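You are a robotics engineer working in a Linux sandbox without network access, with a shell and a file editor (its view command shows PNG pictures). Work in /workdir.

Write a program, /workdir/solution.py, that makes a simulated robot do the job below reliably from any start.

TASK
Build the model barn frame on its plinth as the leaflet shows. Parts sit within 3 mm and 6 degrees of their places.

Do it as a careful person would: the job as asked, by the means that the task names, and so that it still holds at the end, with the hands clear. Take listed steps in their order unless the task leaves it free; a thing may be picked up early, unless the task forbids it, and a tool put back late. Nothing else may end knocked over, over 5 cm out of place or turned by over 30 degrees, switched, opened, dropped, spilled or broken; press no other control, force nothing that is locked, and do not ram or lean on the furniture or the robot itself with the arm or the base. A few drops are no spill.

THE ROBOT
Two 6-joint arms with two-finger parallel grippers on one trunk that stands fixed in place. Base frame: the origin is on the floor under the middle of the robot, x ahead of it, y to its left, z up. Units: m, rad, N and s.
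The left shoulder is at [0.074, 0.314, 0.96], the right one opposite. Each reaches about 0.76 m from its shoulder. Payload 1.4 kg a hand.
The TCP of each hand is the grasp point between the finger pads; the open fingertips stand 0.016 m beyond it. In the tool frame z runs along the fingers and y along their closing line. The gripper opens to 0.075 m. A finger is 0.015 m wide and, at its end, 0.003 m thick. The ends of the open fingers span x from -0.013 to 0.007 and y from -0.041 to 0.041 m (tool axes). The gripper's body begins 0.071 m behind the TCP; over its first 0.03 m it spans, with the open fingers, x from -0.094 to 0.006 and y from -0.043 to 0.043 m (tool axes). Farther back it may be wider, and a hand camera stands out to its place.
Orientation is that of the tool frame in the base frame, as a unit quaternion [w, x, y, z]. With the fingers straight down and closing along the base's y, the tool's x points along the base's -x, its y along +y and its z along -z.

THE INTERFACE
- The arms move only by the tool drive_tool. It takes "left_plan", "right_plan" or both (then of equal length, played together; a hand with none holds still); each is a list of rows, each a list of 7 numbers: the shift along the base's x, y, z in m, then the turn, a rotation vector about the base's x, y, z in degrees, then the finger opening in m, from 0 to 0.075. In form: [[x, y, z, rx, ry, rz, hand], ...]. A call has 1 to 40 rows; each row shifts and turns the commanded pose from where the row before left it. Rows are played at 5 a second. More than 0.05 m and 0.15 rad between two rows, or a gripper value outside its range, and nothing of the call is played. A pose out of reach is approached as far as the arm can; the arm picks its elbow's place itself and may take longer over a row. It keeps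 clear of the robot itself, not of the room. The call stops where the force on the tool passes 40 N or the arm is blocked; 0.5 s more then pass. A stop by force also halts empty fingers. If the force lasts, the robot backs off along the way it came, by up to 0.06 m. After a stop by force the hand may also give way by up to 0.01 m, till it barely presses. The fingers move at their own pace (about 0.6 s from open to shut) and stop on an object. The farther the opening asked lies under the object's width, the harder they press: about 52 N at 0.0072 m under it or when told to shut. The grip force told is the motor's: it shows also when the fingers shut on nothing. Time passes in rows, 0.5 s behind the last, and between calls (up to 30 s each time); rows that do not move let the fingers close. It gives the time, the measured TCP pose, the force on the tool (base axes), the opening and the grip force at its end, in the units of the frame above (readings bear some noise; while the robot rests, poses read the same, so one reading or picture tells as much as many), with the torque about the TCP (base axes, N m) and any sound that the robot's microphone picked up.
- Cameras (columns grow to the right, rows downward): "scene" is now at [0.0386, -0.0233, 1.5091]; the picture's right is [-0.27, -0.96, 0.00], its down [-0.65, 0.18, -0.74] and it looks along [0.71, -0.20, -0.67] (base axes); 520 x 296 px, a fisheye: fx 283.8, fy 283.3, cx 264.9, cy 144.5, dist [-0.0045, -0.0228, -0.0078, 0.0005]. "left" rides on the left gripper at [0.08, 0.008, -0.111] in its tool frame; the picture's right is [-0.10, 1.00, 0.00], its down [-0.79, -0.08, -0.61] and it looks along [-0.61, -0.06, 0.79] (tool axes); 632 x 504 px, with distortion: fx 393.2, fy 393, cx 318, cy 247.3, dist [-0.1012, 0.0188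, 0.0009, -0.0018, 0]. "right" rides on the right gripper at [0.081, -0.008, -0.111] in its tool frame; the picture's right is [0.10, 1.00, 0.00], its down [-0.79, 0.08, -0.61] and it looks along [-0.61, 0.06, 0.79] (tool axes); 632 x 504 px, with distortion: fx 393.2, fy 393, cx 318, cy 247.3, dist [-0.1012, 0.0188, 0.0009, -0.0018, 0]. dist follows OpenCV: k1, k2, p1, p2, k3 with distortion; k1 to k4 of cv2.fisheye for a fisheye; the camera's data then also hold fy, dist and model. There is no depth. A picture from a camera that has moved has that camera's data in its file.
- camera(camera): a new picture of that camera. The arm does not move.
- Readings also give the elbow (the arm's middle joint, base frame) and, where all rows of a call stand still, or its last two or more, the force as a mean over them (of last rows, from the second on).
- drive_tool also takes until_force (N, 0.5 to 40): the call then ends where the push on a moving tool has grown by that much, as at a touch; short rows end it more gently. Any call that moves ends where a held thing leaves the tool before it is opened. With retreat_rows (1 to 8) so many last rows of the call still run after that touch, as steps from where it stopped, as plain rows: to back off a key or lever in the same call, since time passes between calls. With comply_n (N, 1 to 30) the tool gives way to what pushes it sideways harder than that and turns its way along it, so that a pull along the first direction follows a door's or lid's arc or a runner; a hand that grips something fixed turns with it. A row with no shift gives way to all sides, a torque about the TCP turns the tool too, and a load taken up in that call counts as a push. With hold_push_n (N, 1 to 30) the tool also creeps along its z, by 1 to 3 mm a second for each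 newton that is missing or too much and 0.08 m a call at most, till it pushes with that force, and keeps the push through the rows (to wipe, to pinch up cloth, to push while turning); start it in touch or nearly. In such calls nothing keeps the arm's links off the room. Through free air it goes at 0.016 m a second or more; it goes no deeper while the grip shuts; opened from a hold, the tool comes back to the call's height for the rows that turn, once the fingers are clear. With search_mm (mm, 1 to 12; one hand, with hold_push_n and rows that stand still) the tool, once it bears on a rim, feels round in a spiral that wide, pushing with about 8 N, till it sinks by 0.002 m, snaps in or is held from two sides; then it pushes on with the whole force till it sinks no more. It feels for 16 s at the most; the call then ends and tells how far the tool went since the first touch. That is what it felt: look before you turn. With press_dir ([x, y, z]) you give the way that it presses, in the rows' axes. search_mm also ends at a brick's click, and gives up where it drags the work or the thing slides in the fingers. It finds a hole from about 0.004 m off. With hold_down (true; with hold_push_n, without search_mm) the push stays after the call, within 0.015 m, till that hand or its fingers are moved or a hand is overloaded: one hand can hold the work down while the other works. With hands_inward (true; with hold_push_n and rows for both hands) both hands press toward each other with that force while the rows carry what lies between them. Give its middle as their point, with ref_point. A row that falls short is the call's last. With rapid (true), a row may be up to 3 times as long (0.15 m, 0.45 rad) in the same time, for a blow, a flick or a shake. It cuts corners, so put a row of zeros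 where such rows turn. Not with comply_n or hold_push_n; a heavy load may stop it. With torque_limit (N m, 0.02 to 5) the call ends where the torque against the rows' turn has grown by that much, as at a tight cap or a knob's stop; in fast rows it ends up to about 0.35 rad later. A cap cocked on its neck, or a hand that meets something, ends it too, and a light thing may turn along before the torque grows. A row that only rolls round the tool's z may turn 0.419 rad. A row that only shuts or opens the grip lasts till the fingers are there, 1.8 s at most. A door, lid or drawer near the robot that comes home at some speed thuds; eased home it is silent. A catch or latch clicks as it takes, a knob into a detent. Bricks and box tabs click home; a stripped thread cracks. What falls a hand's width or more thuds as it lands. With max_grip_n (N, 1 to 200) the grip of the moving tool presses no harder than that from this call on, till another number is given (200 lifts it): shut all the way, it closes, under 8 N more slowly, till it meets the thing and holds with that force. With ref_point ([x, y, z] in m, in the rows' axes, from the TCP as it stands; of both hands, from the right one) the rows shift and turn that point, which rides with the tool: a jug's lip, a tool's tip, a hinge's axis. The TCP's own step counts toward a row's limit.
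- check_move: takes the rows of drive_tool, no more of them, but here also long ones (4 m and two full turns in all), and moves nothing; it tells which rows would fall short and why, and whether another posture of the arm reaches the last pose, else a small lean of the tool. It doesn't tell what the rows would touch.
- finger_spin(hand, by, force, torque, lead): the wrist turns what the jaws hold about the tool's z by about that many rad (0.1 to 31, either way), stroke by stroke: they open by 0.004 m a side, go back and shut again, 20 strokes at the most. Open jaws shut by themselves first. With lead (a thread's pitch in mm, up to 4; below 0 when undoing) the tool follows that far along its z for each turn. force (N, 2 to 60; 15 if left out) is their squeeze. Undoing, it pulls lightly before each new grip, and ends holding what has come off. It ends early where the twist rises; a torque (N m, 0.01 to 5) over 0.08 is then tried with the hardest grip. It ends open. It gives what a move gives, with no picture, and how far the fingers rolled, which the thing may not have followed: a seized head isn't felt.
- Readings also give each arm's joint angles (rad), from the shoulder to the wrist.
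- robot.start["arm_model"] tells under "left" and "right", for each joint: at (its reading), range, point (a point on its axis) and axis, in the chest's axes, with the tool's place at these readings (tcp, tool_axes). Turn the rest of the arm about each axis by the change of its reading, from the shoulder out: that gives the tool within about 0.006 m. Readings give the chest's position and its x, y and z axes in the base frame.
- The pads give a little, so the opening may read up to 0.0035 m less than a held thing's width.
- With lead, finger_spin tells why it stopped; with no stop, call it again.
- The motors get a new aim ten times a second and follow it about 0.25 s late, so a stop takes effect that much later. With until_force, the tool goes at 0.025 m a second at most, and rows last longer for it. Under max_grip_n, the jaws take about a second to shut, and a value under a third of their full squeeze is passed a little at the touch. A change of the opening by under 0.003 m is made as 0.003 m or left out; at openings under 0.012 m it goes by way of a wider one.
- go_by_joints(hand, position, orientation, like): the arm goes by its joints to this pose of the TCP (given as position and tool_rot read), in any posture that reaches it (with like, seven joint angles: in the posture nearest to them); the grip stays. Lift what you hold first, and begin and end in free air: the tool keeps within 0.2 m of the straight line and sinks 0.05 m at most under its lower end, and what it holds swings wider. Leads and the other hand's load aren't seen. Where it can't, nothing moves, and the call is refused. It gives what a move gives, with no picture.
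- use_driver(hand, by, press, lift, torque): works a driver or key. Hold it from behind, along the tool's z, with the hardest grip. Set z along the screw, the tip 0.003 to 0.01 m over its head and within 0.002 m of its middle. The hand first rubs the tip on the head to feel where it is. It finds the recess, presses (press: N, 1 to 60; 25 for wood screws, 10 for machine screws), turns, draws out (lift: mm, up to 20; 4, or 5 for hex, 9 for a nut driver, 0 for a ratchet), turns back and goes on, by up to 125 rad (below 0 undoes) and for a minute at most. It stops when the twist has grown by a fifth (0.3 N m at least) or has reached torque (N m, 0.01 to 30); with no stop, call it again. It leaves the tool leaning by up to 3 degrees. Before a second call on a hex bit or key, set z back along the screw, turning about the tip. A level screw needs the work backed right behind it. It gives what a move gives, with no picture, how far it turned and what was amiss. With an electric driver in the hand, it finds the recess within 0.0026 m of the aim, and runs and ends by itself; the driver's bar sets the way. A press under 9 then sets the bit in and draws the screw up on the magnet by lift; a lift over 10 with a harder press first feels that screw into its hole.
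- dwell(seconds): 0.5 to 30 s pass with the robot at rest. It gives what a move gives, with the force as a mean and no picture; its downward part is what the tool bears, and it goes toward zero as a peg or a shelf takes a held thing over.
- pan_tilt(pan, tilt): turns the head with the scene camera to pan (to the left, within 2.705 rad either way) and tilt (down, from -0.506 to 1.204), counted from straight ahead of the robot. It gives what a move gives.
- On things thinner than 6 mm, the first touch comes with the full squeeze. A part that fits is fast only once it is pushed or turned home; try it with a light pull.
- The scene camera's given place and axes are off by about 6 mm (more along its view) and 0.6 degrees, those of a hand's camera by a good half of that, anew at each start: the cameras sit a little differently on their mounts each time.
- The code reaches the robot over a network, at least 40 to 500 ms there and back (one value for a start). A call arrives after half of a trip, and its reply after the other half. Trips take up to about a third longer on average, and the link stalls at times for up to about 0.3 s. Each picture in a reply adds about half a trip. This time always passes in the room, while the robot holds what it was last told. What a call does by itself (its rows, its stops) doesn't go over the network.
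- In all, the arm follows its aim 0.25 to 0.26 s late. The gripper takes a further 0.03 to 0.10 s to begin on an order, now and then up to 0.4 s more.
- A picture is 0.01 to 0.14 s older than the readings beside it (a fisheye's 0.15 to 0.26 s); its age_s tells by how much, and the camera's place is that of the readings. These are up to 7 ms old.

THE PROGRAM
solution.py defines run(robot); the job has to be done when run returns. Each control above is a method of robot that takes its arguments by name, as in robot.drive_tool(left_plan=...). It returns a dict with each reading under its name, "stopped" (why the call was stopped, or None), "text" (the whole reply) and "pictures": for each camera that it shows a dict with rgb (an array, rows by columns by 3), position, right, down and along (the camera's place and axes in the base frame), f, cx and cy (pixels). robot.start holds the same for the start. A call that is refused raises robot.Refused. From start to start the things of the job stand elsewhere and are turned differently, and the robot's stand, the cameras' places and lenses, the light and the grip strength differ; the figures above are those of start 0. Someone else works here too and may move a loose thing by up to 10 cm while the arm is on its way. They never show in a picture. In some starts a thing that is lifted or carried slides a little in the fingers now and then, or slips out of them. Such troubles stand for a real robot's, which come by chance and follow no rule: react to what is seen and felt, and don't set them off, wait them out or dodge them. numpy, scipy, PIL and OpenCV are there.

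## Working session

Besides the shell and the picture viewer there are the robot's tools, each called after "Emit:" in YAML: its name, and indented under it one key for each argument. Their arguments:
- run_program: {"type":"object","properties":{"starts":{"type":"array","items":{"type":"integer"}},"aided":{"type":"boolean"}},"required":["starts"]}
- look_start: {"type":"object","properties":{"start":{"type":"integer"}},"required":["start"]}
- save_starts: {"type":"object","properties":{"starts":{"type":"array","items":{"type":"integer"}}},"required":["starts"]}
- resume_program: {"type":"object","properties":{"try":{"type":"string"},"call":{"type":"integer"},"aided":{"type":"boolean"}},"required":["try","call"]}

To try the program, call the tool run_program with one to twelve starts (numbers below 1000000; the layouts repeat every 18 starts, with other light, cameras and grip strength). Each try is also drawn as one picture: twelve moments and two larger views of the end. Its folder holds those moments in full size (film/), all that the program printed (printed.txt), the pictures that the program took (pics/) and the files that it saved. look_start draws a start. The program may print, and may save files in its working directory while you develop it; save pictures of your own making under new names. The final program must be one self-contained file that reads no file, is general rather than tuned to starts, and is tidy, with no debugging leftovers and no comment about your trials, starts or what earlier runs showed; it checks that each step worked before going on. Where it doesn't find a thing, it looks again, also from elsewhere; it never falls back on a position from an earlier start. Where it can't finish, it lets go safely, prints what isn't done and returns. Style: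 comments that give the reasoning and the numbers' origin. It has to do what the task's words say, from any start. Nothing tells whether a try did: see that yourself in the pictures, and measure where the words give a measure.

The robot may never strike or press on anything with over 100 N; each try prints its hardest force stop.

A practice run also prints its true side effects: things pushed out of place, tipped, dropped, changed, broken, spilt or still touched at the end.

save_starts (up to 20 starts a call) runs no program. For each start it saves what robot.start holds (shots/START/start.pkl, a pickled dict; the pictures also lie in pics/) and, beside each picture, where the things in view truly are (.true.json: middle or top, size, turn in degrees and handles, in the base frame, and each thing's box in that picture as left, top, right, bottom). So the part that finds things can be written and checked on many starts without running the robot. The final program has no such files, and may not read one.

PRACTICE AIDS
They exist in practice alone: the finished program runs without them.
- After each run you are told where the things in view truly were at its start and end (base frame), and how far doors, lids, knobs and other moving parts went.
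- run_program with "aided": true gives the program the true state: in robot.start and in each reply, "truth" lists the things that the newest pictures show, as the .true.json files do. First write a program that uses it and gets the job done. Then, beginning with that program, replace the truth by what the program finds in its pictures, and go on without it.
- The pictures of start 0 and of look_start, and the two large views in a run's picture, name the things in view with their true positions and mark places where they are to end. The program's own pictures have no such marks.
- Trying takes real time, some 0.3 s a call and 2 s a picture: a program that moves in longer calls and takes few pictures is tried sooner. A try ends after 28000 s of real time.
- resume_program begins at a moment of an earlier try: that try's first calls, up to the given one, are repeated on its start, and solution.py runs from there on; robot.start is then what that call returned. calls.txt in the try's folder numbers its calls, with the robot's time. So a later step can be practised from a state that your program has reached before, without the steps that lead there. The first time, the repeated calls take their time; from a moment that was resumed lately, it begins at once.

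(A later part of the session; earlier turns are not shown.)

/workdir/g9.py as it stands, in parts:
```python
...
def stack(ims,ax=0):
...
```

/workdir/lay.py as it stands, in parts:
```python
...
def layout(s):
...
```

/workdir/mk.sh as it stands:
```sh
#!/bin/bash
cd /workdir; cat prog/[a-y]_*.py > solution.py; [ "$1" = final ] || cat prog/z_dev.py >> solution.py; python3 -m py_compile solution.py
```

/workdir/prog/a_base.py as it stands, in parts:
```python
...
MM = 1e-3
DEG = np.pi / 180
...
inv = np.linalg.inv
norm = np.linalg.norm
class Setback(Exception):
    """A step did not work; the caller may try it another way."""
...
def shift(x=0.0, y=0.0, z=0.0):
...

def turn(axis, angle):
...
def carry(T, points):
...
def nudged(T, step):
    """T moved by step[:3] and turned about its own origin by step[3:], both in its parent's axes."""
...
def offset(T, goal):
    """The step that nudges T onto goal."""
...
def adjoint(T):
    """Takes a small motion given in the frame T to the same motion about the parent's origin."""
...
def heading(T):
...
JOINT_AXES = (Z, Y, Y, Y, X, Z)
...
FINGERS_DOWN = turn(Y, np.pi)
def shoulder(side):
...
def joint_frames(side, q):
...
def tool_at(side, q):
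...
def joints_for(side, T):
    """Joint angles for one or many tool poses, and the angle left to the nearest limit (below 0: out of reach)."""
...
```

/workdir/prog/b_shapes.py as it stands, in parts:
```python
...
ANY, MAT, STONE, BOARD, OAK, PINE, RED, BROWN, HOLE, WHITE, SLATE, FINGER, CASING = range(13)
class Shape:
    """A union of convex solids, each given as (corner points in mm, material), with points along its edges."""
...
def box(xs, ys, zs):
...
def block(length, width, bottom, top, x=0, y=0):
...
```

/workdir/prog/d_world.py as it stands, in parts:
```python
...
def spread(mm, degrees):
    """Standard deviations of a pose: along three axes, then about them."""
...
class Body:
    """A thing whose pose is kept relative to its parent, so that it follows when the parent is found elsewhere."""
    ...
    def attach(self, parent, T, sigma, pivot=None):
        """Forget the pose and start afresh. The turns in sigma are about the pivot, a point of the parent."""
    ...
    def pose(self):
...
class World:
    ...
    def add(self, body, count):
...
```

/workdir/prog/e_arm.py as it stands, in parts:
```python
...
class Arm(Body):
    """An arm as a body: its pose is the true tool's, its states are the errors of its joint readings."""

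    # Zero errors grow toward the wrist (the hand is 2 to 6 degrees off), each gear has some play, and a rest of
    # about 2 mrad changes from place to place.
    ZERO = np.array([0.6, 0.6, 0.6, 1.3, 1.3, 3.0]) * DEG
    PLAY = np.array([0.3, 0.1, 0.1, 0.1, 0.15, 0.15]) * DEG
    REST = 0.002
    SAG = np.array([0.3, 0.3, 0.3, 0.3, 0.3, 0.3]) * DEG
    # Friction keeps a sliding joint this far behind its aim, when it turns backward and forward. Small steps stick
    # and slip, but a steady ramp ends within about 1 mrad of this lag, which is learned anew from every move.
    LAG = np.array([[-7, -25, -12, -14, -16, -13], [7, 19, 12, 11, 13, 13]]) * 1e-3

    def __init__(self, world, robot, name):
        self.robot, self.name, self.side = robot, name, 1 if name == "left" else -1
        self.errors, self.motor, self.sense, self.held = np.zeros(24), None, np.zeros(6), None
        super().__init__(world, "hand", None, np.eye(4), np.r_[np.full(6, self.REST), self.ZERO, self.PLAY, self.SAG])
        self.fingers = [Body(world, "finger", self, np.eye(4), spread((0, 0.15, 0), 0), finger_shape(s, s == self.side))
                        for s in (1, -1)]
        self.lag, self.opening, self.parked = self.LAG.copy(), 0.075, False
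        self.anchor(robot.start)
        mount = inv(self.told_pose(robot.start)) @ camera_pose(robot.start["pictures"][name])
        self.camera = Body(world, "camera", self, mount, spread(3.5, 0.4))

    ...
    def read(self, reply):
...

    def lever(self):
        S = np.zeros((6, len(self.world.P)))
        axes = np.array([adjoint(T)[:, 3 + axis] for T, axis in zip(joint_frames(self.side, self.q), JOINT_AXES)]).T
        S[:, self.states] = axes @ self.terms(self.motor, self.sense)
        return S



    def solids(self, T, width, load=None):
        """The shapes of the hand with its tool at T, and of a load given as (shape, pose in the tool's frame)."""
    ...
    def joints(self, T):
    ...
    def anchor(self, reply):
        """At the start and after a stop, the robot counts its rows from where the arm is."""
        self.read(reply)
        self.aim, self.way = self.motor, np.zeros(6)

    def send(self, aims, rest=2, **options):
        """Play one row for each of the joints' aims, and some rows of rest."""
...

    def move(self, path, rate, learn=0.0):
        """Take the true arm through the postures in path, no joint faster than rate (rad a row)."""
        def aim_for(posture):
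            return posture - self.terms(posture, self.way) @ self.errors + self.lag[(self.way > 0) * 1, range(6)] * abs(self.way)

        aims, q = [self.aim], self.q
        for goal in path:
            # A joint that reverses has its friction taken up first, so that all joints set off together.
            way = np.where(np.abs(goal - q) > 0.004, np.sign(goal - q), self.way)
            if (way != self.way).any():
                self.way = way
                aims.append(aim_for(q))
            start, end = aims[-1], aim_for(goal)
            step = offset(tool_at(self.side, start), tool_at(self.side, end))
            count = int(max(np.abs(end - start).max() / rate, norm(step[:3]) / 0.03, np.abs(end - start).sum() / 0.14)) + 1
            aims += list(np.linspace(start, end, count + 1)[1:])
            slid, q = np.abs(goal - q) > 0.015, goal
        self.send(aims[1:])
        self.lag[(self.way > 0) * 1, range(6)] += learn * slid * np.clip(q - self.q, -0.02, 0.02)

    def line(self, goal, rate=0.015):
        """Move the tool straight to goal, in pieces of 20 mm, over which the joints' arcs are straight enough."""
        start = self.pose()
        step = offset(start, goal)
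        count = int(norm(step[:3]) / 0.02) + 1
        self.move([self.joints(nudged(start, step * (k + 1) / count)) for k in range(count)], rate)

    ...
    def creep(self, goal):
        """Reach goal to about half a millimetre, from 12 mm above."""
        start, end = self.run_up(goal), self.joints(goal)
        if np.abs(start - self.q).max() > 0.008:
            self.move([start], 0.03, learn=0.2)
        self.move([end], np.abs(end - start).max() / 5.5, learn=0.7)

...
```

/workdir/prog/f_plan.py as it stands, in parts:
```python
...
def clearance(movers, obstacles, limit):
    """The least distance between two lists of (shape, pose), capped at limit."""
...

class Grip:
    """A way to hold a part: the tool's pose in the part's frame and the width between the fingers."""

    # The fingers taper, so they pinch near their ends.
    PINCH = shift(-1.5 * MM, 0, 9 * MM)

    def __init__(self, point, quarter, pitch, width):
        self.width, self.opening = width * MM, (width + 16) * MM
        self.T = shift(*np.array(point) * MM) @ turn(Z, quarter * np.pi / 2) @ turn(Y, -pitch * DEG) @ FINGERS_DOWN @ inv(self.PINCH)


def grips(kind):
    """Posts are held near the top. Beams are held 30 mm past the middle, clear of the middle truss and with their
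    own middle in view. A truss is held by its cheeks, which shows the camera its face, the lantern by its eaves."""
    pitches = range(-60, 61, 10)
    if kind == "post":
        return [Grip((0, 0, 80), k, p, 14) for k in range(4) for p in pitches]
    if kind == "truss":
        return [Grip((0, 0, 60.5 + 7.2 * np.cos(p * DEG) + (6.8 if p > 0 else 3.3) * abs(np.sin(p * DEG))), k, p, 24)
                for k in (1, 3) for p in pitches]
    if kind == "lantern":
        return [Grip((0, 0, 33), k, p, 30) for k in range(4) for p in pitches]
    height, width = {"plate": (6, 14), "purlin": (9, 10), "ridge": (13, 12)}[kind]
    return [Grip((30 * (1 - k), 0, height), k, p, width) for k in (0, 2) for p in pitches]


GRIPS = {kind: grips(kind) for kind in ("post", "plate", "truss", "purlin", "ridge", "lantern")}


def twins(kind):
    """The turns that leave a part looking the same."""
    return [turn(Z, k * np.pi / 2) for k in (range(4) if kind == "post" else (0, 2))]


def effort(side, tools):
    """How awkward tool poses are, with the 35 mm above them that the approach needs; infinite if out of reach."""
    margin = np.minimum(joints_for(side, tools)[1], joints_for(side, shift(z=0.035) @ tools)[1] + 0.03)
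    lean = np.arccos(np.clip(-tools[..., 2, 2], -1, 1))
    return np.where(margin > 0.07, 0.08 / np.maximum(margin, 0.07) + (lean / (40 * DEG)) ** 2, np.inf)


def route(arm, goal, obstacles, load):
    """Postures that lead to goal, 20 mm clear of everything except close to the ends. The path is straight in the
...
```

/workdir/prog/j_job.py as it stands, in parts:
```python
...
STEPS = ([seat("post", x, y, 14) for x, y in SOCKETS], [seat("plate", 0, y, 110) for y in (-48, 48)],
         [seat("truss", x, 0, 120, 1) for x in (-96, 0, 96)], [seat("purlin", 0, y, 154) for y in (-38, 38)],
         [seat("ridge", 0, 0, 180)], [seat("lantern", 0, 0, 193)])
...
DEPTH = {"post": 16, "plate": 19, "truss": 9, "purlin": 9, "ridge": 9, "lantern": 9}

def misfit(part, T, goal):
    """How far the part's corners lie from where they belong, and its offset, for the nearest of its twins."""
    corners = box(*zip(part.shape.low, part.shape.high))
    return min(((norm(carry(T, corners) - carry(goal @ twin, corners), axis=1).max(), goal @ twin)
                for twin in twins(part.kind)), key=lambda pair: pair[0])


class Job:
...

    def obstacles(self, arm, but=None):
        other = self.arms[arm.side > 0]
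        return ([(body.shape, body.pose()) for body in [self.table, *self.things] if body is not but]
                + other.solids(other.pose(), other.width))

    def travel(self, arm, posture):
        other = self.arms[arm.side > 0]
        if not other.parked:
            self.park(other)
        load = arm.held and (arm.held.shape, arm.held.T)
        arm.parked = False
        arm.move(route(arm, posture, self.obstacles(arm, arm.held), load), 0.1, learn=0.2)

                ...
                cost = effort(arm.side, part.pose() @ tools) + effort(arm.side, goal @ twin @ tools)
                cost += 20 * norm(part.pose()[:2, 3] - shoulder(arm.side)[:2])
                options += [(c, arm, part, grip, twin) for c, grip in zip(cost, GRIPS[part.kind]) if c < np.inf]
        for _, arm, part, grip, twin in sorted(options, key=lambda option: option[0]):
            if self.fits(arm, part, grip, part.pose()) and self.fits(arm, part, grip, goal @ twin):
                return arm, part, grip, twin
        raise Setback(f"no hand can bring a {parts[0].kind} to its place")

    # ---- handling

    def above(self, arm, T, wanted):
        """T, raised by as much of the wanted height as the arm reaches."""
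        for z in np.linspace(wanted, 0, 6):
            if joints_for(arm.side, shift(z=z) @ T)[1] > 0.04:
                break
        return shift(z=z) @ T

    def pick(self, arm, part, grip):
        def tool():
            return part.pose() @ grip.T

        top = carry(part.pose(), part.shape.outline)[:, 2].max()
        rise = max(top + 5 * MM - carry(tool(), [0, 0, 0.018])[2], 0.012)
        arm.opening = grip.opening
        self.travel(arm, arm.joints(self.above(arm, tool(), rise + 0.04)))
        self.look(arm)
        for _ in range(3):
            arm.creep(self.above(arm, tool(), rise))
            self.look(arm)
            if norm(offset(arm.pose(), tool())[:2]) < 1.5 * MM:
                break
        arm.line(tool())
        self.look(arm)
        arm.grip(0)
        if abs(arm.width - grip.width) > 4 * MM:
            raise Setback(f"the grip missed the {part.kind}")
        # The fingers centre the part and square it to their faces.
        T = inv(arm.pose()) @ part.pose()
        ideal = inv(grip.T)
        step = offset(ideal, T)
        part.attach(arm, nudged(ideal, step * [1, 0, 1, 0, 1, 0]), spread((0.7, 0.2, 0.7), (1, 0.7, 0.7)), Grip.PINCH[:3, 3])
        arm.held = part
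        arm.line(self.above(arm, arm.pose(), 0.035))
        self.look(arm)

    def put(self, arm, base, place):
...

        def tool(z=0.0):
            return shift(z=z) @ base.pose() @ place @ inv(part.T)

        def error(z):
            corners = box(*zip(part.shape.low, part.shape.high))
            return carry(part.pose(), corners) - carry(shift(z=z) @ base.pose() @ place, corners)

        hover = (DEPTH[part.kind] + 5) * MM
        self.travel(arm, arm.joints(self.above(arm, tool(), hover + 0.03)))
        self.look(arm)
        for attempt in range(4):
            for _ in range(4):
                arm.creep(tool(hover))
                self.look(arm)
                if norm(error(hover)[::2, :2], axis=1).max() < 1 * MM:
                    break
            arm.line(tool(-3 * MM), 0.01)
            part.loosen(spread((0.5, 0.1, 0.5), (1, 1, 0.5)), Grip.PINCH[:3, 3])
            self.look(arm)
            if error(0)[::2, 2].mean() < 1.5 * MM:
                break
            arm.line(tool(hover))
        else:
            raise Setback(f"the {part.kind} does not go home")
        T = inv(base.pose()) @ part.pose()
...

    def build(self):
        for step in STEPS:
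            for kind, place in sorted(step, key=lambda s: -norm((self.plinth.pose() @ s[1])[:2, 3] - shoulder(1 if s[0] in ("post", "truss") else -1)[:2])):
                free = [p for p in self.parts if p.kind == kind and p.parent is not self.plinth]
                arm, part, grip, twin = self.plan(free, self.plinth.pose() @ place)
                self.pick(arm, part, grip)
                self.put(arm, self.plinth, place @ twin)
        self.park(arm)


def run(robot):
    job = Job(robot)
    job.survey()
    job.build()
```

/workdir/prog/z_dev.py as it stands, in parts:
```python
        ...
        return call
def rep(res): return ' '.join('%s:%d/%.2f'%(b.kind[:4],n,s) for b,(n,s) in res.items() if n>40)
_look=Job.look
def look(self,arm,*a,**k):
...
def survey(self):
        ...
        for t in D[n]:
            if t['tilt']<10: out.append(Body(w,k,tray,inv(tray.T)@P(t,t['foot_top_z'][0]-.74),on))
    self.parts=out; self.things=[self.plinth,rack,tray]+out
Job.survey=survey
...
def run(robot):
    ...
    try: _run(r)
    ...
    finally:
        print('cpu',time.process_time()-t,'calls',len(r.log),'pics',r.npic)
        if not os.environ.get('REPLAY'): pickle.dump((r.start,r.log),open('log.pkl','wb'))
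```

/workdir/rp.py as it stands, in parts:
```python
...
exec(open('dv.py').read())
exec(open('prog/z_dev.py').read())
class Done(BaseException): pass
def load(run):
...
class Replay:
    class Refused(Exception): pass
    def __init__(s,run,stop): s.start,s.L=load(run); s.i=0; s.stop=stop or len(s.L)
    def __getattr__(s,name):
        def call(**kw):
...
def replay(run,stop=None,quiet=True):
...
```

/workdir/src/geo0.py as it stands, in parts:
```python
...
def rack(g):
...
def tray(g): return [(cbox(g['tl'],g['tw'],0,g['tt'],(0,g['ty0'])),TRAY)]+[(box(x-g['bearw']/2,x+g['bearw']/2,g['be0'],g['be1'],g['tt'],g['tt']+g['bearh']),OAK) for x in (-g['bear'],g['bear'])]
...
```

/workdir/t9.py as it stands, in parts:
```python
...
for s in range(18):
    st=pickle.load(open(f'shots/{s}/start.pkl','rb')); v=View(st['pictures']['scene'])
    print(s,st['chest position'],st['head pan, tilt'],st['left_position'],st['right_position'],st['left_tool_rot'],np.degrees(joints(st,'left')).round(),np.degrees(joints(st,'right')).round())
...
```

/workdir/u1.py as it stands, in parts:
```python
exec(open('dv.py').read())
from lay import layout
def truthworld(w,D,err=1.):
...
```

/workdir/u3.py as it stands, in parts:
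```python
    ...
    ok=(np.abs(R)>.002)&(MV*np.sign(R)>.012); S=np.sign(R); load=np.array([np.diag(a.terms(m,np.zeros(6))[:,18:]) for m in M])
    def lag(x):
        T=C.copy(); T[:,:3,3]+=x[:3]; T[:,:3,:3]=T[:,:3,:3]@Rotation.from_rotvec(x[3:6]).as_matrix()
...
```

```bash
cd /workdir; python3 - <<'E'
s=open('u3.py').read()
s=s[:s.index("    def lag(x):")]
s+='''    Lg=joints_for(a.side,C)[0]-M; n=len(M); P=np.zeros((n,6,6))
    for k in range(n):
        for j in range(6): P[k,:,j]=(joints_for(a.side,nudged(C[k],np.eye(6)[j]*1e-5))[0]-joints_for(a.side,C[k])[0])/1e-5
    for qp,qr in ((.0001,.0001),(.0005,.0001),(.001,.0001),(.0005,.002),(.0001,.002)):
        x=np.r_[np.zeros(6),[.006,.004,.012,.009,.011,.008],np.zeros(6),[0,.02,0,0,0,0]]; V=np.diag(np.r_[[.002]*3,[.005]*3,[.003]*6,[.002]*6,[.004]*6]**2); E=[]; tr=[]
        for k in range(n):
            V[:6,:6]+=np.diag([qp]*3+[qr]*3)**2
            H=np.c_[-P[k],np.diag(S[k]),np.eye(6),np.diag(S[k]*np.abs(load[k]))]; r=(Lg[k]-H@x)*ok[k]; E.append(r); H=H[ok[k]]; r=r[ok[k]]
            K=V@H.T@inv(H@V@H.T+np.eye(len(r))*.002**2); x=x+K@r; V=V-K@H@V; tr.append(x[:6])
        E=np.array(E); slow=(np.abs(R).max(1)<.011)
        print(h,qp,qr,'rms',np.sqrt((E**2).sum(0)/ok.sum(0))*1e3,'slow',np.sqrt((E[slow]**2).sum(0)/ok[slow].sum(0))*1e3,x[6:]*1e3)
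        if qp==.001: T=np.array(tr)
    for k in range(0,n,2): print(a.D[k][4],T[k]*1e3,C[k][:3,3]*1e3)
'''
open('u3.py','w').write(s)
E
python3 u3.py 011
```

```text
left [288.  168.6 990.4] [ 4.9 -1.9 -9. ]
right [ 309.2 -124.   960. ] [-2.6 -5.7 16. ]
left 0.0001 0.0001 rms [2.3 3.6 5.9 5.6 2.7 3.4] slow [2.1 3.2 6.3 6.4 3.3 3.1] [ 5.6  2.3 15.5  8.5  9.9  7.9  0.1 -4.5 -0.5 -2.4 -1.6  1.2  0.  20.9 -1.5  5.9  5.3  0.6]
left 0.0005 0.0001 rms [2.2 3.8 6.7 6.1 2.6 3.7] slow [2.  3.7 5.9 6.3 3.1 3.5] [ 5.6  2.  14.8  8.7 10.   8.   0.4 -4.4 -1.9 -1.1 -1.9  1.2  0.  21.2 -0.4  6.6  5.2  0.5]
left 0.001 0.0001 rms [2.3 4.1 7.  6.5 2.6 3.8] slow [2.2 4.  6.  6.3 3.1 3.7] [ 5.7  2.1 14.1  8.9 10.   7.9  0.2 -4.2 -1.9 -1.  -2.1  1.4  0.  21.   0.5  7.1  5.1  0.5]
left 0.0005 0.002 rms [2.3 3.8 6.4 6.4 2.8 4. ] slow [2.  3.6 5.9 6.3 2.8 3.8] [ 5.7  1.6 14.7  9.  10.1  7.8  0.2 -4.5 -1.6 -0.5 -1.2  0.5  0.  21.6 -0.3  5.7  4.9  0.2]
left 0.0001 0.002 rms [2.3 3.7 6.2 6.1 3.  3.9] slow [1.8 3.4 5.9 6.2 2.8 3.7] [ 5.6  1.4 15.4  9.  10.1  7.8  0.5 -4.6 -1.6 -1.  -0.8  0.8  0.  21.8 -1.2  5.3  4.9  0.2]
1 [-0.1  0.5 -0.7  0.2 -0.9  0.3] [260.1 464.8 958.1]
7 [-0.4 -0.3 -0.6  1.9  0.6  0.7] [271.7 264.1 887.1]
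10 [0.1 0.7 0.4 1.6 0.4 0.8] [272.9 264.2 829.2]
16 [-0.7  0.1 -0.2  2.   2.9  1.3] [446.7 -86.1 883.2]
19 [-1.2  1.1 -0.7  2.7  3.8  1. ] [445.3 -79.3 849.4]
24 [-0.6  0.4 -0.8  2.5  3.5  1. ] [448.  -82.3 909.6]
28 [-0.9 -0.  -0.9  1.7  2.3  1.3] [279.6 313.8 890.1]
31 [-0.8  1.5 -0.3  1.2  1.7  1.2] [275.1 313.6 830.1]
37 [-0.5 -0.3 -0.2  1.3  1.7  2. ] [458.5  11.2 888.8]
40 [0.7 0.9 3.1 1.8 2.5 2.2] [463.1  11.2 869.5]
43 [ 0.4  1.3 -2.   2.6  1.8  2.2] [465.6  12.2 873. ]
48 [-0.   1.5 -0.3  2.9  1.8  2.2] [463.1  14.1 889.8]
52 [-0.8  1.3 -0.1  2.7  1.6  2.5] [273.  208.5 890.8]
55 [-0.1  1.2  1.9  2.7  1.5  2.7] [278.9 204.4 908.3]
58 [0.7 0.8 1.6 2.8 1.3 2.6] [271.9 208.6 829.5]
63 [0.9 1.2 1.8 2.9 1.2 2.2] [349.5 -68.7 890.6]
66 [-0.5  1.1  0.9  2.7  0.6  2.3] [349.1 -65.6 853.1]
69 [0.5 0.8 1.1 2.8 0.7 2.5] [349.6 -64.9 850. ]
74 [0.5 0.7 2.5 2.9 0.6 2.5] [353.7 -67.9 910.4]
78 [-0.2  0.8  0.4  3.3  0.1  2.2] [325.2 313.  885.6]
81 [0.7 0.9 1.4 3.3 0.  2.2] [321.3 314.3 827.1]
86 [1.  0.9 1.1 3.2 0.1 2.2] [481.  109.3 876.6]
89 [0.2 2.3 1.6 2.9 0.3 2.4] [480.2 108.7 848.4]
94 [0.3 2.2 3.2 2.9 0.3 2.4] [485.8 106.1 909.9]
98 [0.7 1.2 1.6 3.5 0.4 2. ] [321.8 260.8 888.9]
101 [0.1 0.4 1.6 3.9 0.2 2.1] [319.3 261.9 826.8]
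106 [0.7 0.3 0.7 3.9 0.2 2. ] [363.   29.4 879.4]
109 [0.7 1.8 0.4 3.7 0.2 2.1] [366.   32.1 850.1]
114 [0.7 1.7 0.6 3.8 0.1 2.1] [370.8  27.4 905.5]
118 [0.4 0.7 1.1 4.  0.  2.1] [320.3 204.9 889.3]
121 [ 0.1  0.9  1.5  4.  -0.   2.2] [318.8 207.8 826.6]
126 [0.3 1.  1.5 4.1 0.  2.1] [383.3 121.6 887.7]
129 [-0.   1.3  1.4  4.1  0.   2.1] [381.7 128.1 850.9]
132 [-0.3  0.2  1.5  4.5 -0.5  2. ] [382.9 128.5 851. ]
135 [ 0.1  0.   2.   4.7 -0.7  1.9] [383.  128.4 850.9]
140 [ 0.2  0.1  2.9  4.8 -0.7  1.9] [389.8 125.2 904. ]
144 [-0.4  1.1  1.   4.6 -0.6  1.9] [ 356.2 -174.4  795.6]
147 [-1.3  1.4 -0.3  4.2 -1.6  1.8] [ 360.1 -183.1  826.9]
150 [-0.5  2.7  1.1  3.7 -1.8  1.5] [ 366.6 -164.3  755.5]
156 [-0.6  1.9  2.3  4.  -2.   1.2] [475.2  47.2 904.4]
159 [-0.7  1.1 -1.3  3.7 -1.9  1. ] [471.7  47.4 870.3]
162 [-0.1  1.8  0.6  3.7 -2.   1.2] [472.9  46.6 874.9]
165 [-0.9  1.3  0.9  3.7 -2.   1.2] [472.4  46.3 873.6]
168 [ 0.3  1.1  1.4  3.6 -2.   1.1] [472.3  46.2 874. ]
173 [-0.6  1.   0.5  3.6 -2.   1.2] [477.1  44.5 933.1]
```

```bash
cd /workdir; python3 - <<'E'
s=open('u3.py').read()
s=s[:s.index("    for qp,qr in")]
s+='''    for qp,qr,qb,rp,rj in ((.0001,.0001,0,.001,.002),(.0003,.0003,0,.001,.002),(.0005,.001,0,.001,.002),(.0003,.0003,.0005,.001,.002),(.0003,.0003,.001,.001,.002),(.0003,.0003,.002,.001,.002),(.0005,.0003,.001,.0005,.001)):
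        x=np.r_[np.zeros(6),[.006,.004,.014,.012,.012,.008],np.zeros(6),[0,.02,0,0,0,0]]; V=np.diag(np.r_[[.002]*3,[.005]*3,[.003]*6,[.003]*6,[0,.004,0,0,0,0]]**2); E=[]; tr=[]
        for k in range(n):
            V[:6,:6]+=np.diag([qp]*3+[qr]*3)**2; V[6:18,6:18]+=np.eye(12)*qb**2
            H=np.c_[-P[k],np.diag(S[k]),np.eye(6),np.diag(S[k]*np.abs(load[k]))]; r=(Lg[k]-H@x)*ok[k]; E.append(np.linalg.solve(P[k],r)); H=H[ok[k]]; r=r[ok[k]]
            N=(P[k][:,:3]@P[k][:,:3].T*rp**2+np.eye(6)*(rj if np.abs(R[k]).max()<.011 else 2*rj)**2)[ok[k]][:,ok[k]]
            K=V@H.T@inv(H@V@H.T+N); x=x+K@r; V=V-K@H@V; tr.append(x[:6])
        E=np.array(E); slow=(np.abs(R).max(1)<.011)&(ok.sum(1)>=5)
        print(h,qp,qr,qb,rp,rj,'slow',slow.sum(),np.sqrt((E[slow]**2).mean(0))*1e3,'max',np.abs(E[slow]).max(0)*1e3)
'''
open('u3.py','w').write(s)
E
python3 u3.py 011
```

```text
left [288.  168.6 990.4] [ 4.9 -1.9 -9. ]
right [ 309.2 -124.   960. ] [-2.6 -5.7 16. ]
left 0.0001 0.0001 0 0.001 0.002 slow 23 [0.8 1.  2.2 4.4 3.5 2.7] max [ 1.5  3.6  6.4 14.7 11.3  7.6]
left 0.0003 0.0003 0 0.001 0.002 slow 23 [0.7 0.8 2.1 3.9 3.2 2.6] max [ 1.4  2.9  5.8 12.   8.8  6.7]
left 0.0005 0.001 0 0.001 0.002 slow 23 [0.6 0.7 2.  3.4 3.  2.5] max [1.3 1.9 5.3 8.6 6.8 5.4]
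left 0.0003 0.0003 0.0005 0.001 0.002 slow 23 [0.7 0.8 1.9 4.  3.  2.4] max [ 1.5  2.6  5.7 12.6  6.6  4.7]
left 0.0003 0.0003 0.001 0.001 0.002 slow 23 [0.7 0.8 1.9 4.1 3.2 2.4] max [ 1.7  2.5  5.8 13.2  6.1  5.5]
left 0.0003 0.0003 0.002 0.001 0.002 slow 23 [0.7 0.8 1.9 4.3 3.5 2.6] max [ 1.8  2.6  5.9 14.1  8.5  6. ]
left 0.0005 0.0003 0.001 0.0005 0.001 slow 23 [0.7 0.7 1.8 3.7 3.2 2.6] max [1.4 1.6 5.1 9.5 7.2 6.1]
```

```bash
cd /workdir; python3 - <<'E'
s=open('prog/e_arm.py').read()
a=s.index("    # Friction keeps a sliding"); b=s.index("    def __init__")
s=s[:a]+'''    # Friction keeps a sliding joint this far behind its aim; at the shoulder it grows with the load. Small steps stick
    # and slip, but a steady ramp repeats this lag to about 2 mrad.
    LAG = np.array([6, 23, 14, 12, 12, 9]) * 1e-3

'''+s[b:]
s=s.replace('''self.lag, self.opening, self.parked = self.LAG.copy(), 0.075, False
''','''self.opening, self.parked = 0.075, False
        # The trim is learned from every move: an offset of the commanded pose, and each joint's extra lag either way.
        self.trim, self.doubt = np.zeros(18), np.eye(18) * 0.004 ** 2
''')
s=s.replace('''        self.aim, self.way = self.motor, np.zeros(6)
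''','''        self.aim, self.way, self.trim[:6] = self.motor, np.zeros(6), 0
        self.doubt[:6, :6] += np.diag(spread(4, 0.5)) ** 2
''')
a=s.index("    def move(self"); b=s.index("        aims, q = [self.aim], self.q")
s=s[:a]+'''    def trim_terms(self, q):
        return np.hstack([inv(adjoint(shift(*-tool_at(self.side, q)[:3, 3])) @ self.axes(q)),
                          np.diag(self.way < 0), np.diag(self.way > 0)])

    def learn(self, miss, slid, noise):
        """Update the trim by what the sliding joints missed. The tool's height scatters by 2 mm from call to call."""
        H = self.trim_terms(self.q)[slid]
        self.doubt += np.diag(np.r_[spread(0.5, 0.03), np.full(12, 0.001)]) ** 2
        scatter = np.outer(H[:, Z], H[:, Z]) * 0.002 ** 2 + np.eye(len(H)) * noise ** 2
        gain = self.doubt @ H.T @ inv(H @ self.doubt @ H.T + scatter)
        self.trim += gain @ miss[slid]
        self.doubt -= gain @ H @ self.doubt

    def move(self, path, rate, free=True):
        """Take the true arm through the postures in path, no joint faster than rate (rad a row). Only moves that end
        in free air teach the trim."""
        def aim_for(posture):
            terms = self.terms(posture, self.way)
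            lag = self.LAG * self.way * [1, 0.15 + 0.85 * abs(terms[1, 19]), 1, 1, 1, 1]
            return posture - terms @ self.errors + lag + self.trim_terms(posture) @ self.trim

'''+s[b:]
s=s.replace('''        self.lag[(self.way > 0) * 1, range(6)] += learn * slid * np.clip(q - self.q, -0.02, 0.02)
''','''        if free and slid.any():
            self.learn(q - self.q, slid, 0.001 if rate < 0.012 else 0.004)
''')
s=s.replace("def line(self, goal, rate=0.015):","def line(self, goal, rate=0.015, free=True):").replace("for k in range(count)], rate)","for k in range(count)], rate, free)")
s=s.replace("0.03, learn=0.2)","0.03)").replace("np.abs(end - start).max() / 5.5, learn=0.7)","min(np.abs(end - start).max() / 5.5, 0.01))")
s=s.replace('''    def lever(self):
        S = np.zeros((6, len(self.world.P)))
        axes = np.array([adjoint(T)[:, 3 + axis] for T, axis in zip(joint_frames(self.side, self.q), JOINT_AXES)]).T
        S[:, self.states] = axes @ self.terms(self.motor, self.sense)
''','''    def axes(self, q):
        """The tool's small motion about the base frame's origin, per turn of each joint."""
        return np.array([adjoint(T)[:, 3 + axis] for T, axis in zip(joint_frames(self.side, q), JOINT_AXES)]).T

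    def lever(self):
        S = np.zeros((6, len(self.world.P)))
        S[:, self.states] = self.axes(self.q) @ self.terms(self.motor, self.sense)
''')
s+='''
    def haul(self, goal):
        """Drag what the hand grips to goal. Under some 10 N the soft joints trail by centimetres, so their aims are
        pushed on until they follow. The strain is taken off again at the end, or the hand would leap when it opens."""
        start, push = self.pose(), np.zeros(6)
        step = offset(start, goal)
        count = int(norm(step[:3]) / 0.015 + norm(step[3:]) / 0.12) + 1
        for k in range(1, count + 12):
            wanted = nudged(start, step * min(k / count, 1))
            left = offset(self.pose(), goal)
            if norm(left[:2]) < 4 * MM and abs(left[5]) < 2 * DEG:
                break
            aim = self.joints(wanted) - self.q + self.motor + push
            self.send(np.linspace(self.aim, aim, 5)[1:], rest=0)
            push = np.clip(push + 0.6 * np.clip(self.joints(wanted) - self.q, -0.08, 0.08), -0.4, 0.4)
        self.send(np.linspace(self.aim, self.motor, 12)[1:])
        self.way = np.zeros(6)
'''
open('prog/e_arm.py','w').write(s)

s=open('prog/f_plan.py').read()
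a=s.index("class Grip:"); b=s.index("def effort(")
s=s[:a]+'''class Grip:
    """A way to hold a part: the tool's pose in the part's frame and the width between the fingers (mm). The point
    is where the fingers' ends pinch, or with by_tip where their lowest corner comes."""

    PINCH = np.array([0, 0, 10]) * MM

    def __init__(self, point, quarter, pitch, width, by_tip=False):
        self.width, self.opening = width * MM, (width + 16) * MM
        lean = turn(Z, quarter * np.pi / 2) @ turn(Y, -pitch * DEG) @ FINGERS_DOWN @ shift(*-self.PINCH)
        lowest = carry(lean, box((-5, 5), (0,), (16.2,)) * MM)[:, 2].min()
        self.T = shift(*np.array(point) * MM) @ shift(z=-lowest * by_tip) @ lean


# Posts are held near the top, a truss by its cheeks, which shows the camera its face, and the lantern by its eaves.
# Beams are held 30 mm past the middle: clear of the middle truss, and with their own middle in view. Pitches beyond
# 60 degrees are for parts that lie on their side.
PITCHES, ALL_PITCHES = range(-40, 51, 10), range(-120, 121, 10)
GRIPS = {"post": [Grip((0, 0, 80), 0, p, 14) for p in ALL_PITCHES],
         "plate": [Grip((30, 0, 2.6), 0, p, 14, True) for p in PITCHES],
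         "truss": [Grip((0, 0, 61), 1, p, 24, True) for p in PITCHES],
         "purlin": [Grip((30, 0, 4), 0, p, 10, True) for p in PITCHES],
         "ridge": [Grip((30, 0, 8), 0, p, 12, True) for p in PITCHES],
         "lantern": [Grip((0, 0, 33), k, p, 30) for k in (0, 1) for p in ALL_PITCHES],
         "plinth": [Grip((0, y, z), k, p, 30, True) for y in (-48, 48) for k, z in ((0, 17), (1, 24.5)) for p in PITCHES]}


def twins(kind):
    """The turns that leave a part looking the same."""
    return np.array([turn(Z, k * np.pi / 2) for k in (range(4) if kind == "post" else (0, 2))])


'''+s[b:]
s=s.replace('''    return np.where(margin > 0.07, 0.08 / np.maximum(margin, 0.07) + (lean / (40 * DEG)) ** 2, np.inf)
''','''    return np.where((margin > 0.07) & (lean < 62 * DEG), 0.1 / np.maximum(margin, 0.07) + (lean / (40 * DEG)) ** 2, np.inf)


def efforts(kind, poses):
    """The efforts of holding a part at each pose: an array by pose, arm, grip and twin."""
    tools = np.asarray(poses)[:, None, None] @ twins(kind) @ np.array([grip.T for grip in GRIPS[kind]])[:, None]
    return np.stack([effort(side, tools) for side in (1, -1)], 1)
''')
open('prog/f_plan.py','w').write(s)

s=open('prog/j_job.py').read()
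s=s.replace(", 0.1, learn=0.2)",", 0.1)").replace("Grip.PINCH[:3, 3]","Grip.PINCH")
a=s.index("    def obstacles("); b=s.index("    # ---- handling")
s=s[:a]+'''    def obstacles(self, but=None):
        return [(body.shape, body.pose()) for body in [self.table, *self.things] if body is not but]

    def travel(self, arm, posture):
        other = self.arms[arm.side > 0]
        if not other.parked:
            self.park(other)
        arm.parked = False
        self.drive(arm, posture)

    def drive(self, arm, posture):
        other = self.arms[arm.side > 0]
        obstacles = self.obstacles(arm.held) + other.solids(other.pose(), other.width)
        arm.move(route(arm, posture, obstacles, arm.held and (arm.held.shape, arm.held.T)), 0.1)

    def park(self, arm):
        self.drive(arm, np.array([34 * arm.side, 6, 104, 71, 0, 34 * arm.side]) * DEG)
        arm.parked = True

    def inspect(self, point, arms=None, distance=0.27, avoid=()):
        """Look at a point with a hand camera, from the easiest direction that is not among those to avoid."""
        options = []
        for arm, swing, pitch in itertools.product(arms or self.arms, np.arange(-120, 121, 20) * DEG, np.arange(0, 51, 10) * DEG):
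            # The fingers hide the picture's middle, so the point is put 22 degrees off their line.
            T = shift(*point) @ turn(Z, swing) @ turn(Y, -pitch) @ FINGERS_DOWN
            T = T @ shift(*-(arm.camera.T[:3, 3] + distance * np.array([-np.sin(22 * DEG), 0, np.cos(22 * DEG)])))
            if all(norm(T[:3, 0] - seen[:3, 0]) > 0.9 for seen in avoid):
                options.append((effort(arm.side, T) + 0.5 * arm.parked, arm, T))
        for cost, arm, T in sorted(options, key=lambda option: option[0]):
            if cost < np.inf and clearance(arm.solids(T, 0.075), self.obstacles(), 0.025) >= 0.025:
                arm.opening = 0.075
                self.travel(arm, arm.joints(T))
                self.look(arm)
                return arm
        raise Setback("no hand can look there")

    # ---- planning

    def fits(self, arm, part, grip, T):
        """Whether the open hand has room round the part at T, and on its way down there."""
        obstacles = self.obstacles(part) + [(part.shape, T)]
        return all(clearance(arm.solids(shift(z=z) @ T @ grip.T, grip.opening), obstacles, 2 * MM) >= 2 * MM
                   for z in (0, 0.015, 0.03))

    def plan(self, part, goal, stops=()):
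        """The cheapest chain of grips that takes the part to goal, if need be by way of some stops, where it is set
        down and taken anew. Returns the cost and the first leg: arm, grip, the part's twin to take, and where to."""
        poses, checked = [part.pose(), *stops, goal], set()
        table = efforts(part.kind, poses)
        shape = table.shape
        table = table.reshape(len(poses), -1, shape[3])
        while True:
            # Costs to go, for ever more legs. Room for the hand is costly to check, so only the best chain is.
            best, togo = table.min(2), [np.r_[np.full(len(poses) - 1, np.inf), 0]]
            while len(togo) < 4 and togo[-1][0] == np.inf:
                togo.append((best + (best + togo[-1][:, None]).min(0)).min(1))
            if togo[-1][0] == np.inf:
                raise Setback(f"no hand can bring the {part.kind} to its place")
            chain, here = [], 0
            for rest in togo[-2::-1]:
                there, hold = np.unravel_index((best[here] + best + rest[:, None]).argmin(), best.shape)
                chain += [(k, hold, table[k, hold].argmin()) for k in (here, there)]
                here = there
            for k, hold, twin in set(chain) - checked:
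                checked.add((k, hold, twin))
                if not self.fits(self.arms[hold // shape[2]], part, GRIPS[part.kind][hold % shape[2]], poses[k] @ twins(part.kind)[twin]):
                    table[k, hold, twin] = np.inf
            if all(table[link] < np.inf for link in chain):
                (_, hold, take), (k, _, leave) = chain[:2]
                return (togo[-1][0] + 5 * len(chain), self.arms[hold // shape[2]], GRIPS[part.kind][hold % shape[2]],
                        twins(part.kind)[take], poses[k] @ twins(part.kind)[leave], len(chain) == 2)

    # ---- the plinth

    def plinth_cost(self, poses):
        """How hard the parts are to place with the plinth at each of the poses; 12 stands for a regrip."""
        total = 0
        for kind, place in sum(STEPS, []):
            taking = efforts(kind, [part.pose() for part in self.parts if part.kind == kind]).min(3)
            placing = efforts(kind, poses @ place).min(3)
            total = total + np.minimum((taking + placing[:, None]).min((2, 3)), 12).mean(1) * (0.3 if kind == "post" else 1)
        return total

    def bring_plinth(self):
        """The arms reach the roof only on a plinth that stands near, between the boards. If it does not, drag it."""
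        plinth = self.plinth
        for _ in range(3):
            here = plinth.pose()
            middle = (self.rack.pose() + self.tray.pose())[1, 3] / 2
            poses = [shift(x, middle + y, here[2, 3]) @ turn(Z, heading(here) + (a - heading(here) + np.pi / 2) % np.pi - np.pi / 2)
                     for x in np.arange(0.32, 0.53, 0.015) for y in np.arange(-0.09, 0.091, 0.015) for a in np.arange(0, 180, 7.5) * DEG]
            others = [(body.shape, body.pose()) for body in (self.rack, self.tray)]
            poses = [T for T in poses if self.on_table(plinth, T) and clearance([(SLAB, T)], others, 0.015) >= 0.015]
            steps = np.array([offset(here, T) for T in poses])
            cost = self.plinth_cost(np.array([here] + poses))
            cost[1:] += 3 + 10 * norm(steps[:, :3], axis=1) + 2 * np.abs(steps[:, 5])
            print('plinth',here[:2,3]*1e3,heading(here)/DEG,cost[0],[(poses[k-1][:2,3]*1e3,round(heading(poses[k-1])/DEG),round(cost[k],1)) for k in np.argsort(cost)[:3] if k],len(poses))
            for k in np.argsort(cost):
                if k == 0:
                    return
                between = [nudged(here, steps[k - 1] * f) for f in np.linspace(0.1, 1, 10)]
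                if clearance([(SLAB, T) for T in between], others, 5 * MM) >= 5 * MM:
                    holds = efforts("plinth", between[::3] + [here]).max(0)
                    for side, index, twin in zip(*np.unravel_index(np.argsort(holds, None)[:np.isfinite(holds).sum()], holds.shape)):
                        arm, grip, twin = self.arms[side], GRIPS["plinth"][index], twins("plinth")[twin]
                        if all(self.fits(arm, plinth, grip, T @ twin) for T in between[::3] + [here]):
                            break
                    else:
                        continue
                    break
            self.reach(arm, plinth, grip, twin)
            arm.grip(0, 60)
            held = inv(arm.pose()) @ plinth.pose()
            arm.haul(poses[k - 1] @ twin @ inv(held))
            T = inv(self.table.pose()) @ arm.pose() @ held
            plinth.attach(self.table, shift(*T[:2, 3]) @ turn(Z, heading(T)), spread((4, 4, 0), (0, 0, 2)))
            arm.grip(grip.opening)
            arm.line(self.above(arm, arm.pose(), 0.05))
            self.look(arm)

    def on_table(self, body, T):
        return carry(T, body.shape.outline)[:, 0].min() > self.front + 0.012

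'''+s[b:]
a=s.index("    def pick("); b=s.index("        arm.grip(0)\n")
s=s[:a]+'''    def reach(self, arm, part, grip, twin):
        """Bring the open fingers round the part."""
        def tool():
            return part.pose() @ grip.T

        part.T = part.T @ twin
        top = carry(part.pose(), part.shape.outline)[:, 2].max()
        rise = max(top + 6 * MM - carry(tool(), [0, 0, 0.018])[2], 0.012)
        arm.opening = grip.opening
        self.travel(arm, arm.joints(self.above(arm, tool(), rise + 0.04)))
        self.look(arm)
        for _ in range(3):
            arm.creep(self.above(arm, tool(), rise))
            self.look(arm)
            if norm(offset(arm.pose(), tool())[:2]) < 1.5 * MM:
                break
        arm.line(tool())
        self.look(arm)

    def pick(self, arm, part, grip, twin):
        self.reach(arm, part, grip, twin)
'''+s[b:]
s=s.replace("arm.line(tool(-3 * MM), 0.01)","arm.line(tool(-4 * MM), 0.01, free=False)").replace("hover = (DEPTH[part.kind] + 5) * MM","hover = (DEPTH[part.kind] + 6) * MM")
a=s.index("    def build(")
s=s[:a]+'''    def build(self):
        self.bring_plinth()
        for step in STEPS:
            for kind, place in sorted(step, key=lambda s: -norm((self.plinth.pose() @ s[1])[:2, 3] - shoulder(1 if s[0] in ("post", "truss") else -1)[:2])):
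                free = [p for p in self.parts if p.kind == kind and p.parent is not self.plinth]
                options = []
                for part in free:
                    try:
                        options.append((*self.plan(part, self.plinth.pose() @ place), part))
                    except Setback:
                        pass
                if not options:
                    raise Setback(f"no plan for {kind}")
                cost, arm, grip, twin, target, last, part = min(options, key=lambda o: o[0] + 20 * norm(o[-1].pose()[:2, 3] - shoulder(o[1].side)[:2]))
                print('plan', kind, arm.name, round(cost, 1), 'pitch', np.round(np.arccos(-grip.T[2, 2]) / DEG), 'heading', np.round(heading(target @ grip.T @ FINGERS_DOWN) / DEG))
                target = inv(self.plinth.pose()) @ target
                self.pick(arm, part, grip, twin)
                self.put(arm, self.plinth, target)
        self.park(arm)


def run(robot):
    job = Job(robot)
    job.survey()
    job.build()
'''
s=s.replace('''def misfit(''','''SLAB = Shape([(block(240, 140, 0, 14), STONE)], spacing=8 * MM)


def misfit(''')
open('prog/j_job.py','w').write(s)
s=open('prog/z_dev.py').read()
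s=s.replace("    self.parts=out;","    self.rack,self.tray=rack,tray; self.front=(rack.T[0,3]+tray.T[0,3])/2-.2\n    self.parts=out;")
s=s.replace("if t['tilt']<10: out","if 1: out")
open('prog/z_dev.py','w').write(s)
E
cat > u4.py <<'E'
exec(open('rp.py').read())
from lay import layout
exec(open('u1.py').read().split("def rep(")[0].split("from lay import layout")[1])
class Stop(Exception): pass
def reach(self,arm,part,grip,twin): print('  drag by',arm.name,'pitch',round(np.arccos(-grip.T[2,2])/DEG),'heading',round(heading(part.pose()@twin@grip.T@FINGERS_DOWN)/DEG),'z',grip.T[2,3]); raise Stop
Job.reach=reach
for s in range(18):
    st=pickle.load(open(f'shots/{s}/start.pkl','rb')); job=Job(types.SimpleNamespace(start=st))
    try: job.table,job.things=truthworld(job.world,layout(s))
    except KeyError as e: print(s,'missing',e); continue
    job.plinth,job.rack=job.things[:2]; job.tray=[b for b in job.things if b.kind=='tray'][0]; job.parts=[b for b in job.things if b.kind in DEPTH]
    for k in DEPTH:
        if not any(p.kind==k for p in job.parts): job.parts.append(Body(job.world,k,job.tray,shift(0,-.11,.008),spread(1,1)))
    job.front=(job.rack.T[0,3]+job.tray.T[0,3])/2-.2; t=time.time(); print(s,end=' ')
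    try: job.bring_plinth()
    except Stop: pass
print(time.time()-t)
E
python3 u4.py | sed 's/np.float64//g; s/array//g'
```

```text
0 plinth [561. 108.] -97.0 93.87685035458333 [(([425. , 106.9]), -90, (27.4)), (([440. , 106.9]), -98, (27.9)), (([425. , 121.9]), -90, (28.5))] 296
  drag by left pitch 10 heading -97 z 0.033822126487132426
1 plinth [419.  22.] -99.0 12.779431605934317 [(([320. ,   5.3]), -97, (10.8)), (([320. ,  20.3]), -97, (10.9)), (([320. ,   5.3]), -105, (10.9))] 971
  drag by left pitch 0 heading -99 z 0.0332
2 plinth [612. 113.] -84.0 100.21375999637141 [(([425. , 108.8]), -90, (28.1)), (([425. , 123.8]), -90, (28.9)), (([440. , 108.8]), -90, (29.0))] 304
  drag by left pitch 20 heading 6 z 0.04143312117336006
3 plinth [559.  12.] -76.0 79.03943687524439 [(([425. ,  -4.8]), -90, (19.8)), (([425. ,  10.2]), -90, (19.9)), (([425. ,  25.2]), -90, (20.3))] 301
  drag by right pitch 20 heading 14 z 0.04143312117336006
4 plinth [481. 158.] -86.0 30.02421611422924 [(([335., 144.]), -90, (18.1)), (([350., 144.]), -90, (18.4)), (([350., 144.]), -98, (18.5))] 721
  drag by left pitch 0 heading -86 z 0.0332
5 plinth [508.  25.] 147.0 51.442475963422766 [(([380. ,  -7.8]), 90, (15.9)), (([380. ,   7.2]), 90, (16.1)), (([380. ,  22.2]), 90, (16.7))] 491
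  drag by right pitch 20 heading 57 z 0.04143312117336006
6 plinth [573. -42.] -92.0 86.8901733934198 [(([425. , -27.8]), -90, (19.3)), (([425. , -42.8]), -90, (19.6)), (([425. , -57.8]), -90, (19.9))] 260
  drag by right pitch 20 heading -2 z 0.04143312117336006
7 plinth [610.  12.] -89.0 107.64185546338399 [(([440. , -10.7]), -90, (21.1)), (([440. ,   4.3]), -90, (21.5)), (([440. ,  19.3]), -90, (22.2))] 237
  drag by left pitch 30 heading 1 z 0.04102961154130791
8 plinth [474. 108.] -81.0 28.941021084660946 [(([320. ,  91.4]), -90, (14.5)), (([335. ,  91.4]), -82, (14.7)), (([335. ,  91.4]), -90, (14.8))] 822
  drag by left pitch 0 heading -81 z 0.0332
9 plinth [477.  15.] -91.0 23.673868286637127 [(([335. ,   4.2]), -90, (11.8)), (([335. ,  19.2]), -90, (11.9)), (([350. ,   4.2]), -90, (12.1))] 588
  drag by left pitch 10 heading -1 z 0.041322126487132425
10 plinth [592.  12.] -105.0 89.73378942396704 [(([425. ,  -7.8]), -90, (20.0)), (([425. ,   7.2]), -90, (20.1)), (([425. ,  22.2]), -90, (20.4))] 260
  drag by left pitch 30 heading -15 z 0.04102961154130791
11 plinth [487.  61.] -83.0 41.505484744706806 [(([335. ,  42.2]), -90, (12.5)), (([335. ,  57.2]), -90, (12.9)), (([350. ,  42.2]), -90, (12.9))] 707
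  drag by left pitch 0 heading -83 z 0.0332
12 plinth [515.  14.] -94.0 57.478102927215836 [(([380. ,  -4.7]), -90, (14.3)), (([380. ,  10.3]), -90, (14.5)), (([395. ,  -4.7]), -90, (15.1))] 603
  drag by left pitch 10 heading -94 z 0.033822126487132426
13 plinth [471.  72.] -91.0 25.182680951139808 [(([335. ,  53.7]), -90, (12.5)), (([350. ,  53.7]), -98, (13.0)), (([350. ,  53.7]), -90, (13.3))] 561
  drag by left pitch 0 heading -91 z 0.0332
14 plinth [471. 120.] -84.0 35.16207045488195 [(([335. ,  92.2]), -90, (14.6)), (([350. ,  92.2]), -90, (15.0)), (([335. , 107.2]), -90, (15.1))] 707
  drag by left pitch 0 heading -84 z 0.0332
15 plinth [508.  60.] 172.0 40.204875610842784 [(([425.,   8.]), 180, (17.5)), (([425.,  23.]), 180, (17.6)), (([380.,  38.]), 90, (18.2))] 387
  drag by left pitch 10 heading -8 z 0.033822126487132426
16 plinth [494. 166.] -98.0 61.769240987401645 [(([335. , 158.8]), -98, (17.2)), (([350. , 158.8]), -98, (17.4)), (([320. , 158.8]), -90, (17.4))] 754
  drag by left pitch 0 heading -98 z 0.0332
17 plinth [453. 130.] 26.999999999999996 20.826880184109598 [(([395. ,  68.6]), 8, (17.1)), (([395. ,  83.6]), 15, (17.6)), (([335. , 113.6]), 90, (17.6))] 786
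  drag by left pitch 0 heading 27 z 0.0332
1.7715046405792236
```

```bash
cd /workdir; sed -i 's/cost\[1:\] += 3 + /cost[1:] += 8 + /' prog/j_job.py; python3 - <<'E'
s=open('/workdir/prog/z_dev.py').read()
s=s.replace("        if not os.environ","        print('END')\n        if not os.environ")
open('/workdir/prog/z_dev.py','w').write(s)
E
./mk.sh
```

```text
(no output)
```

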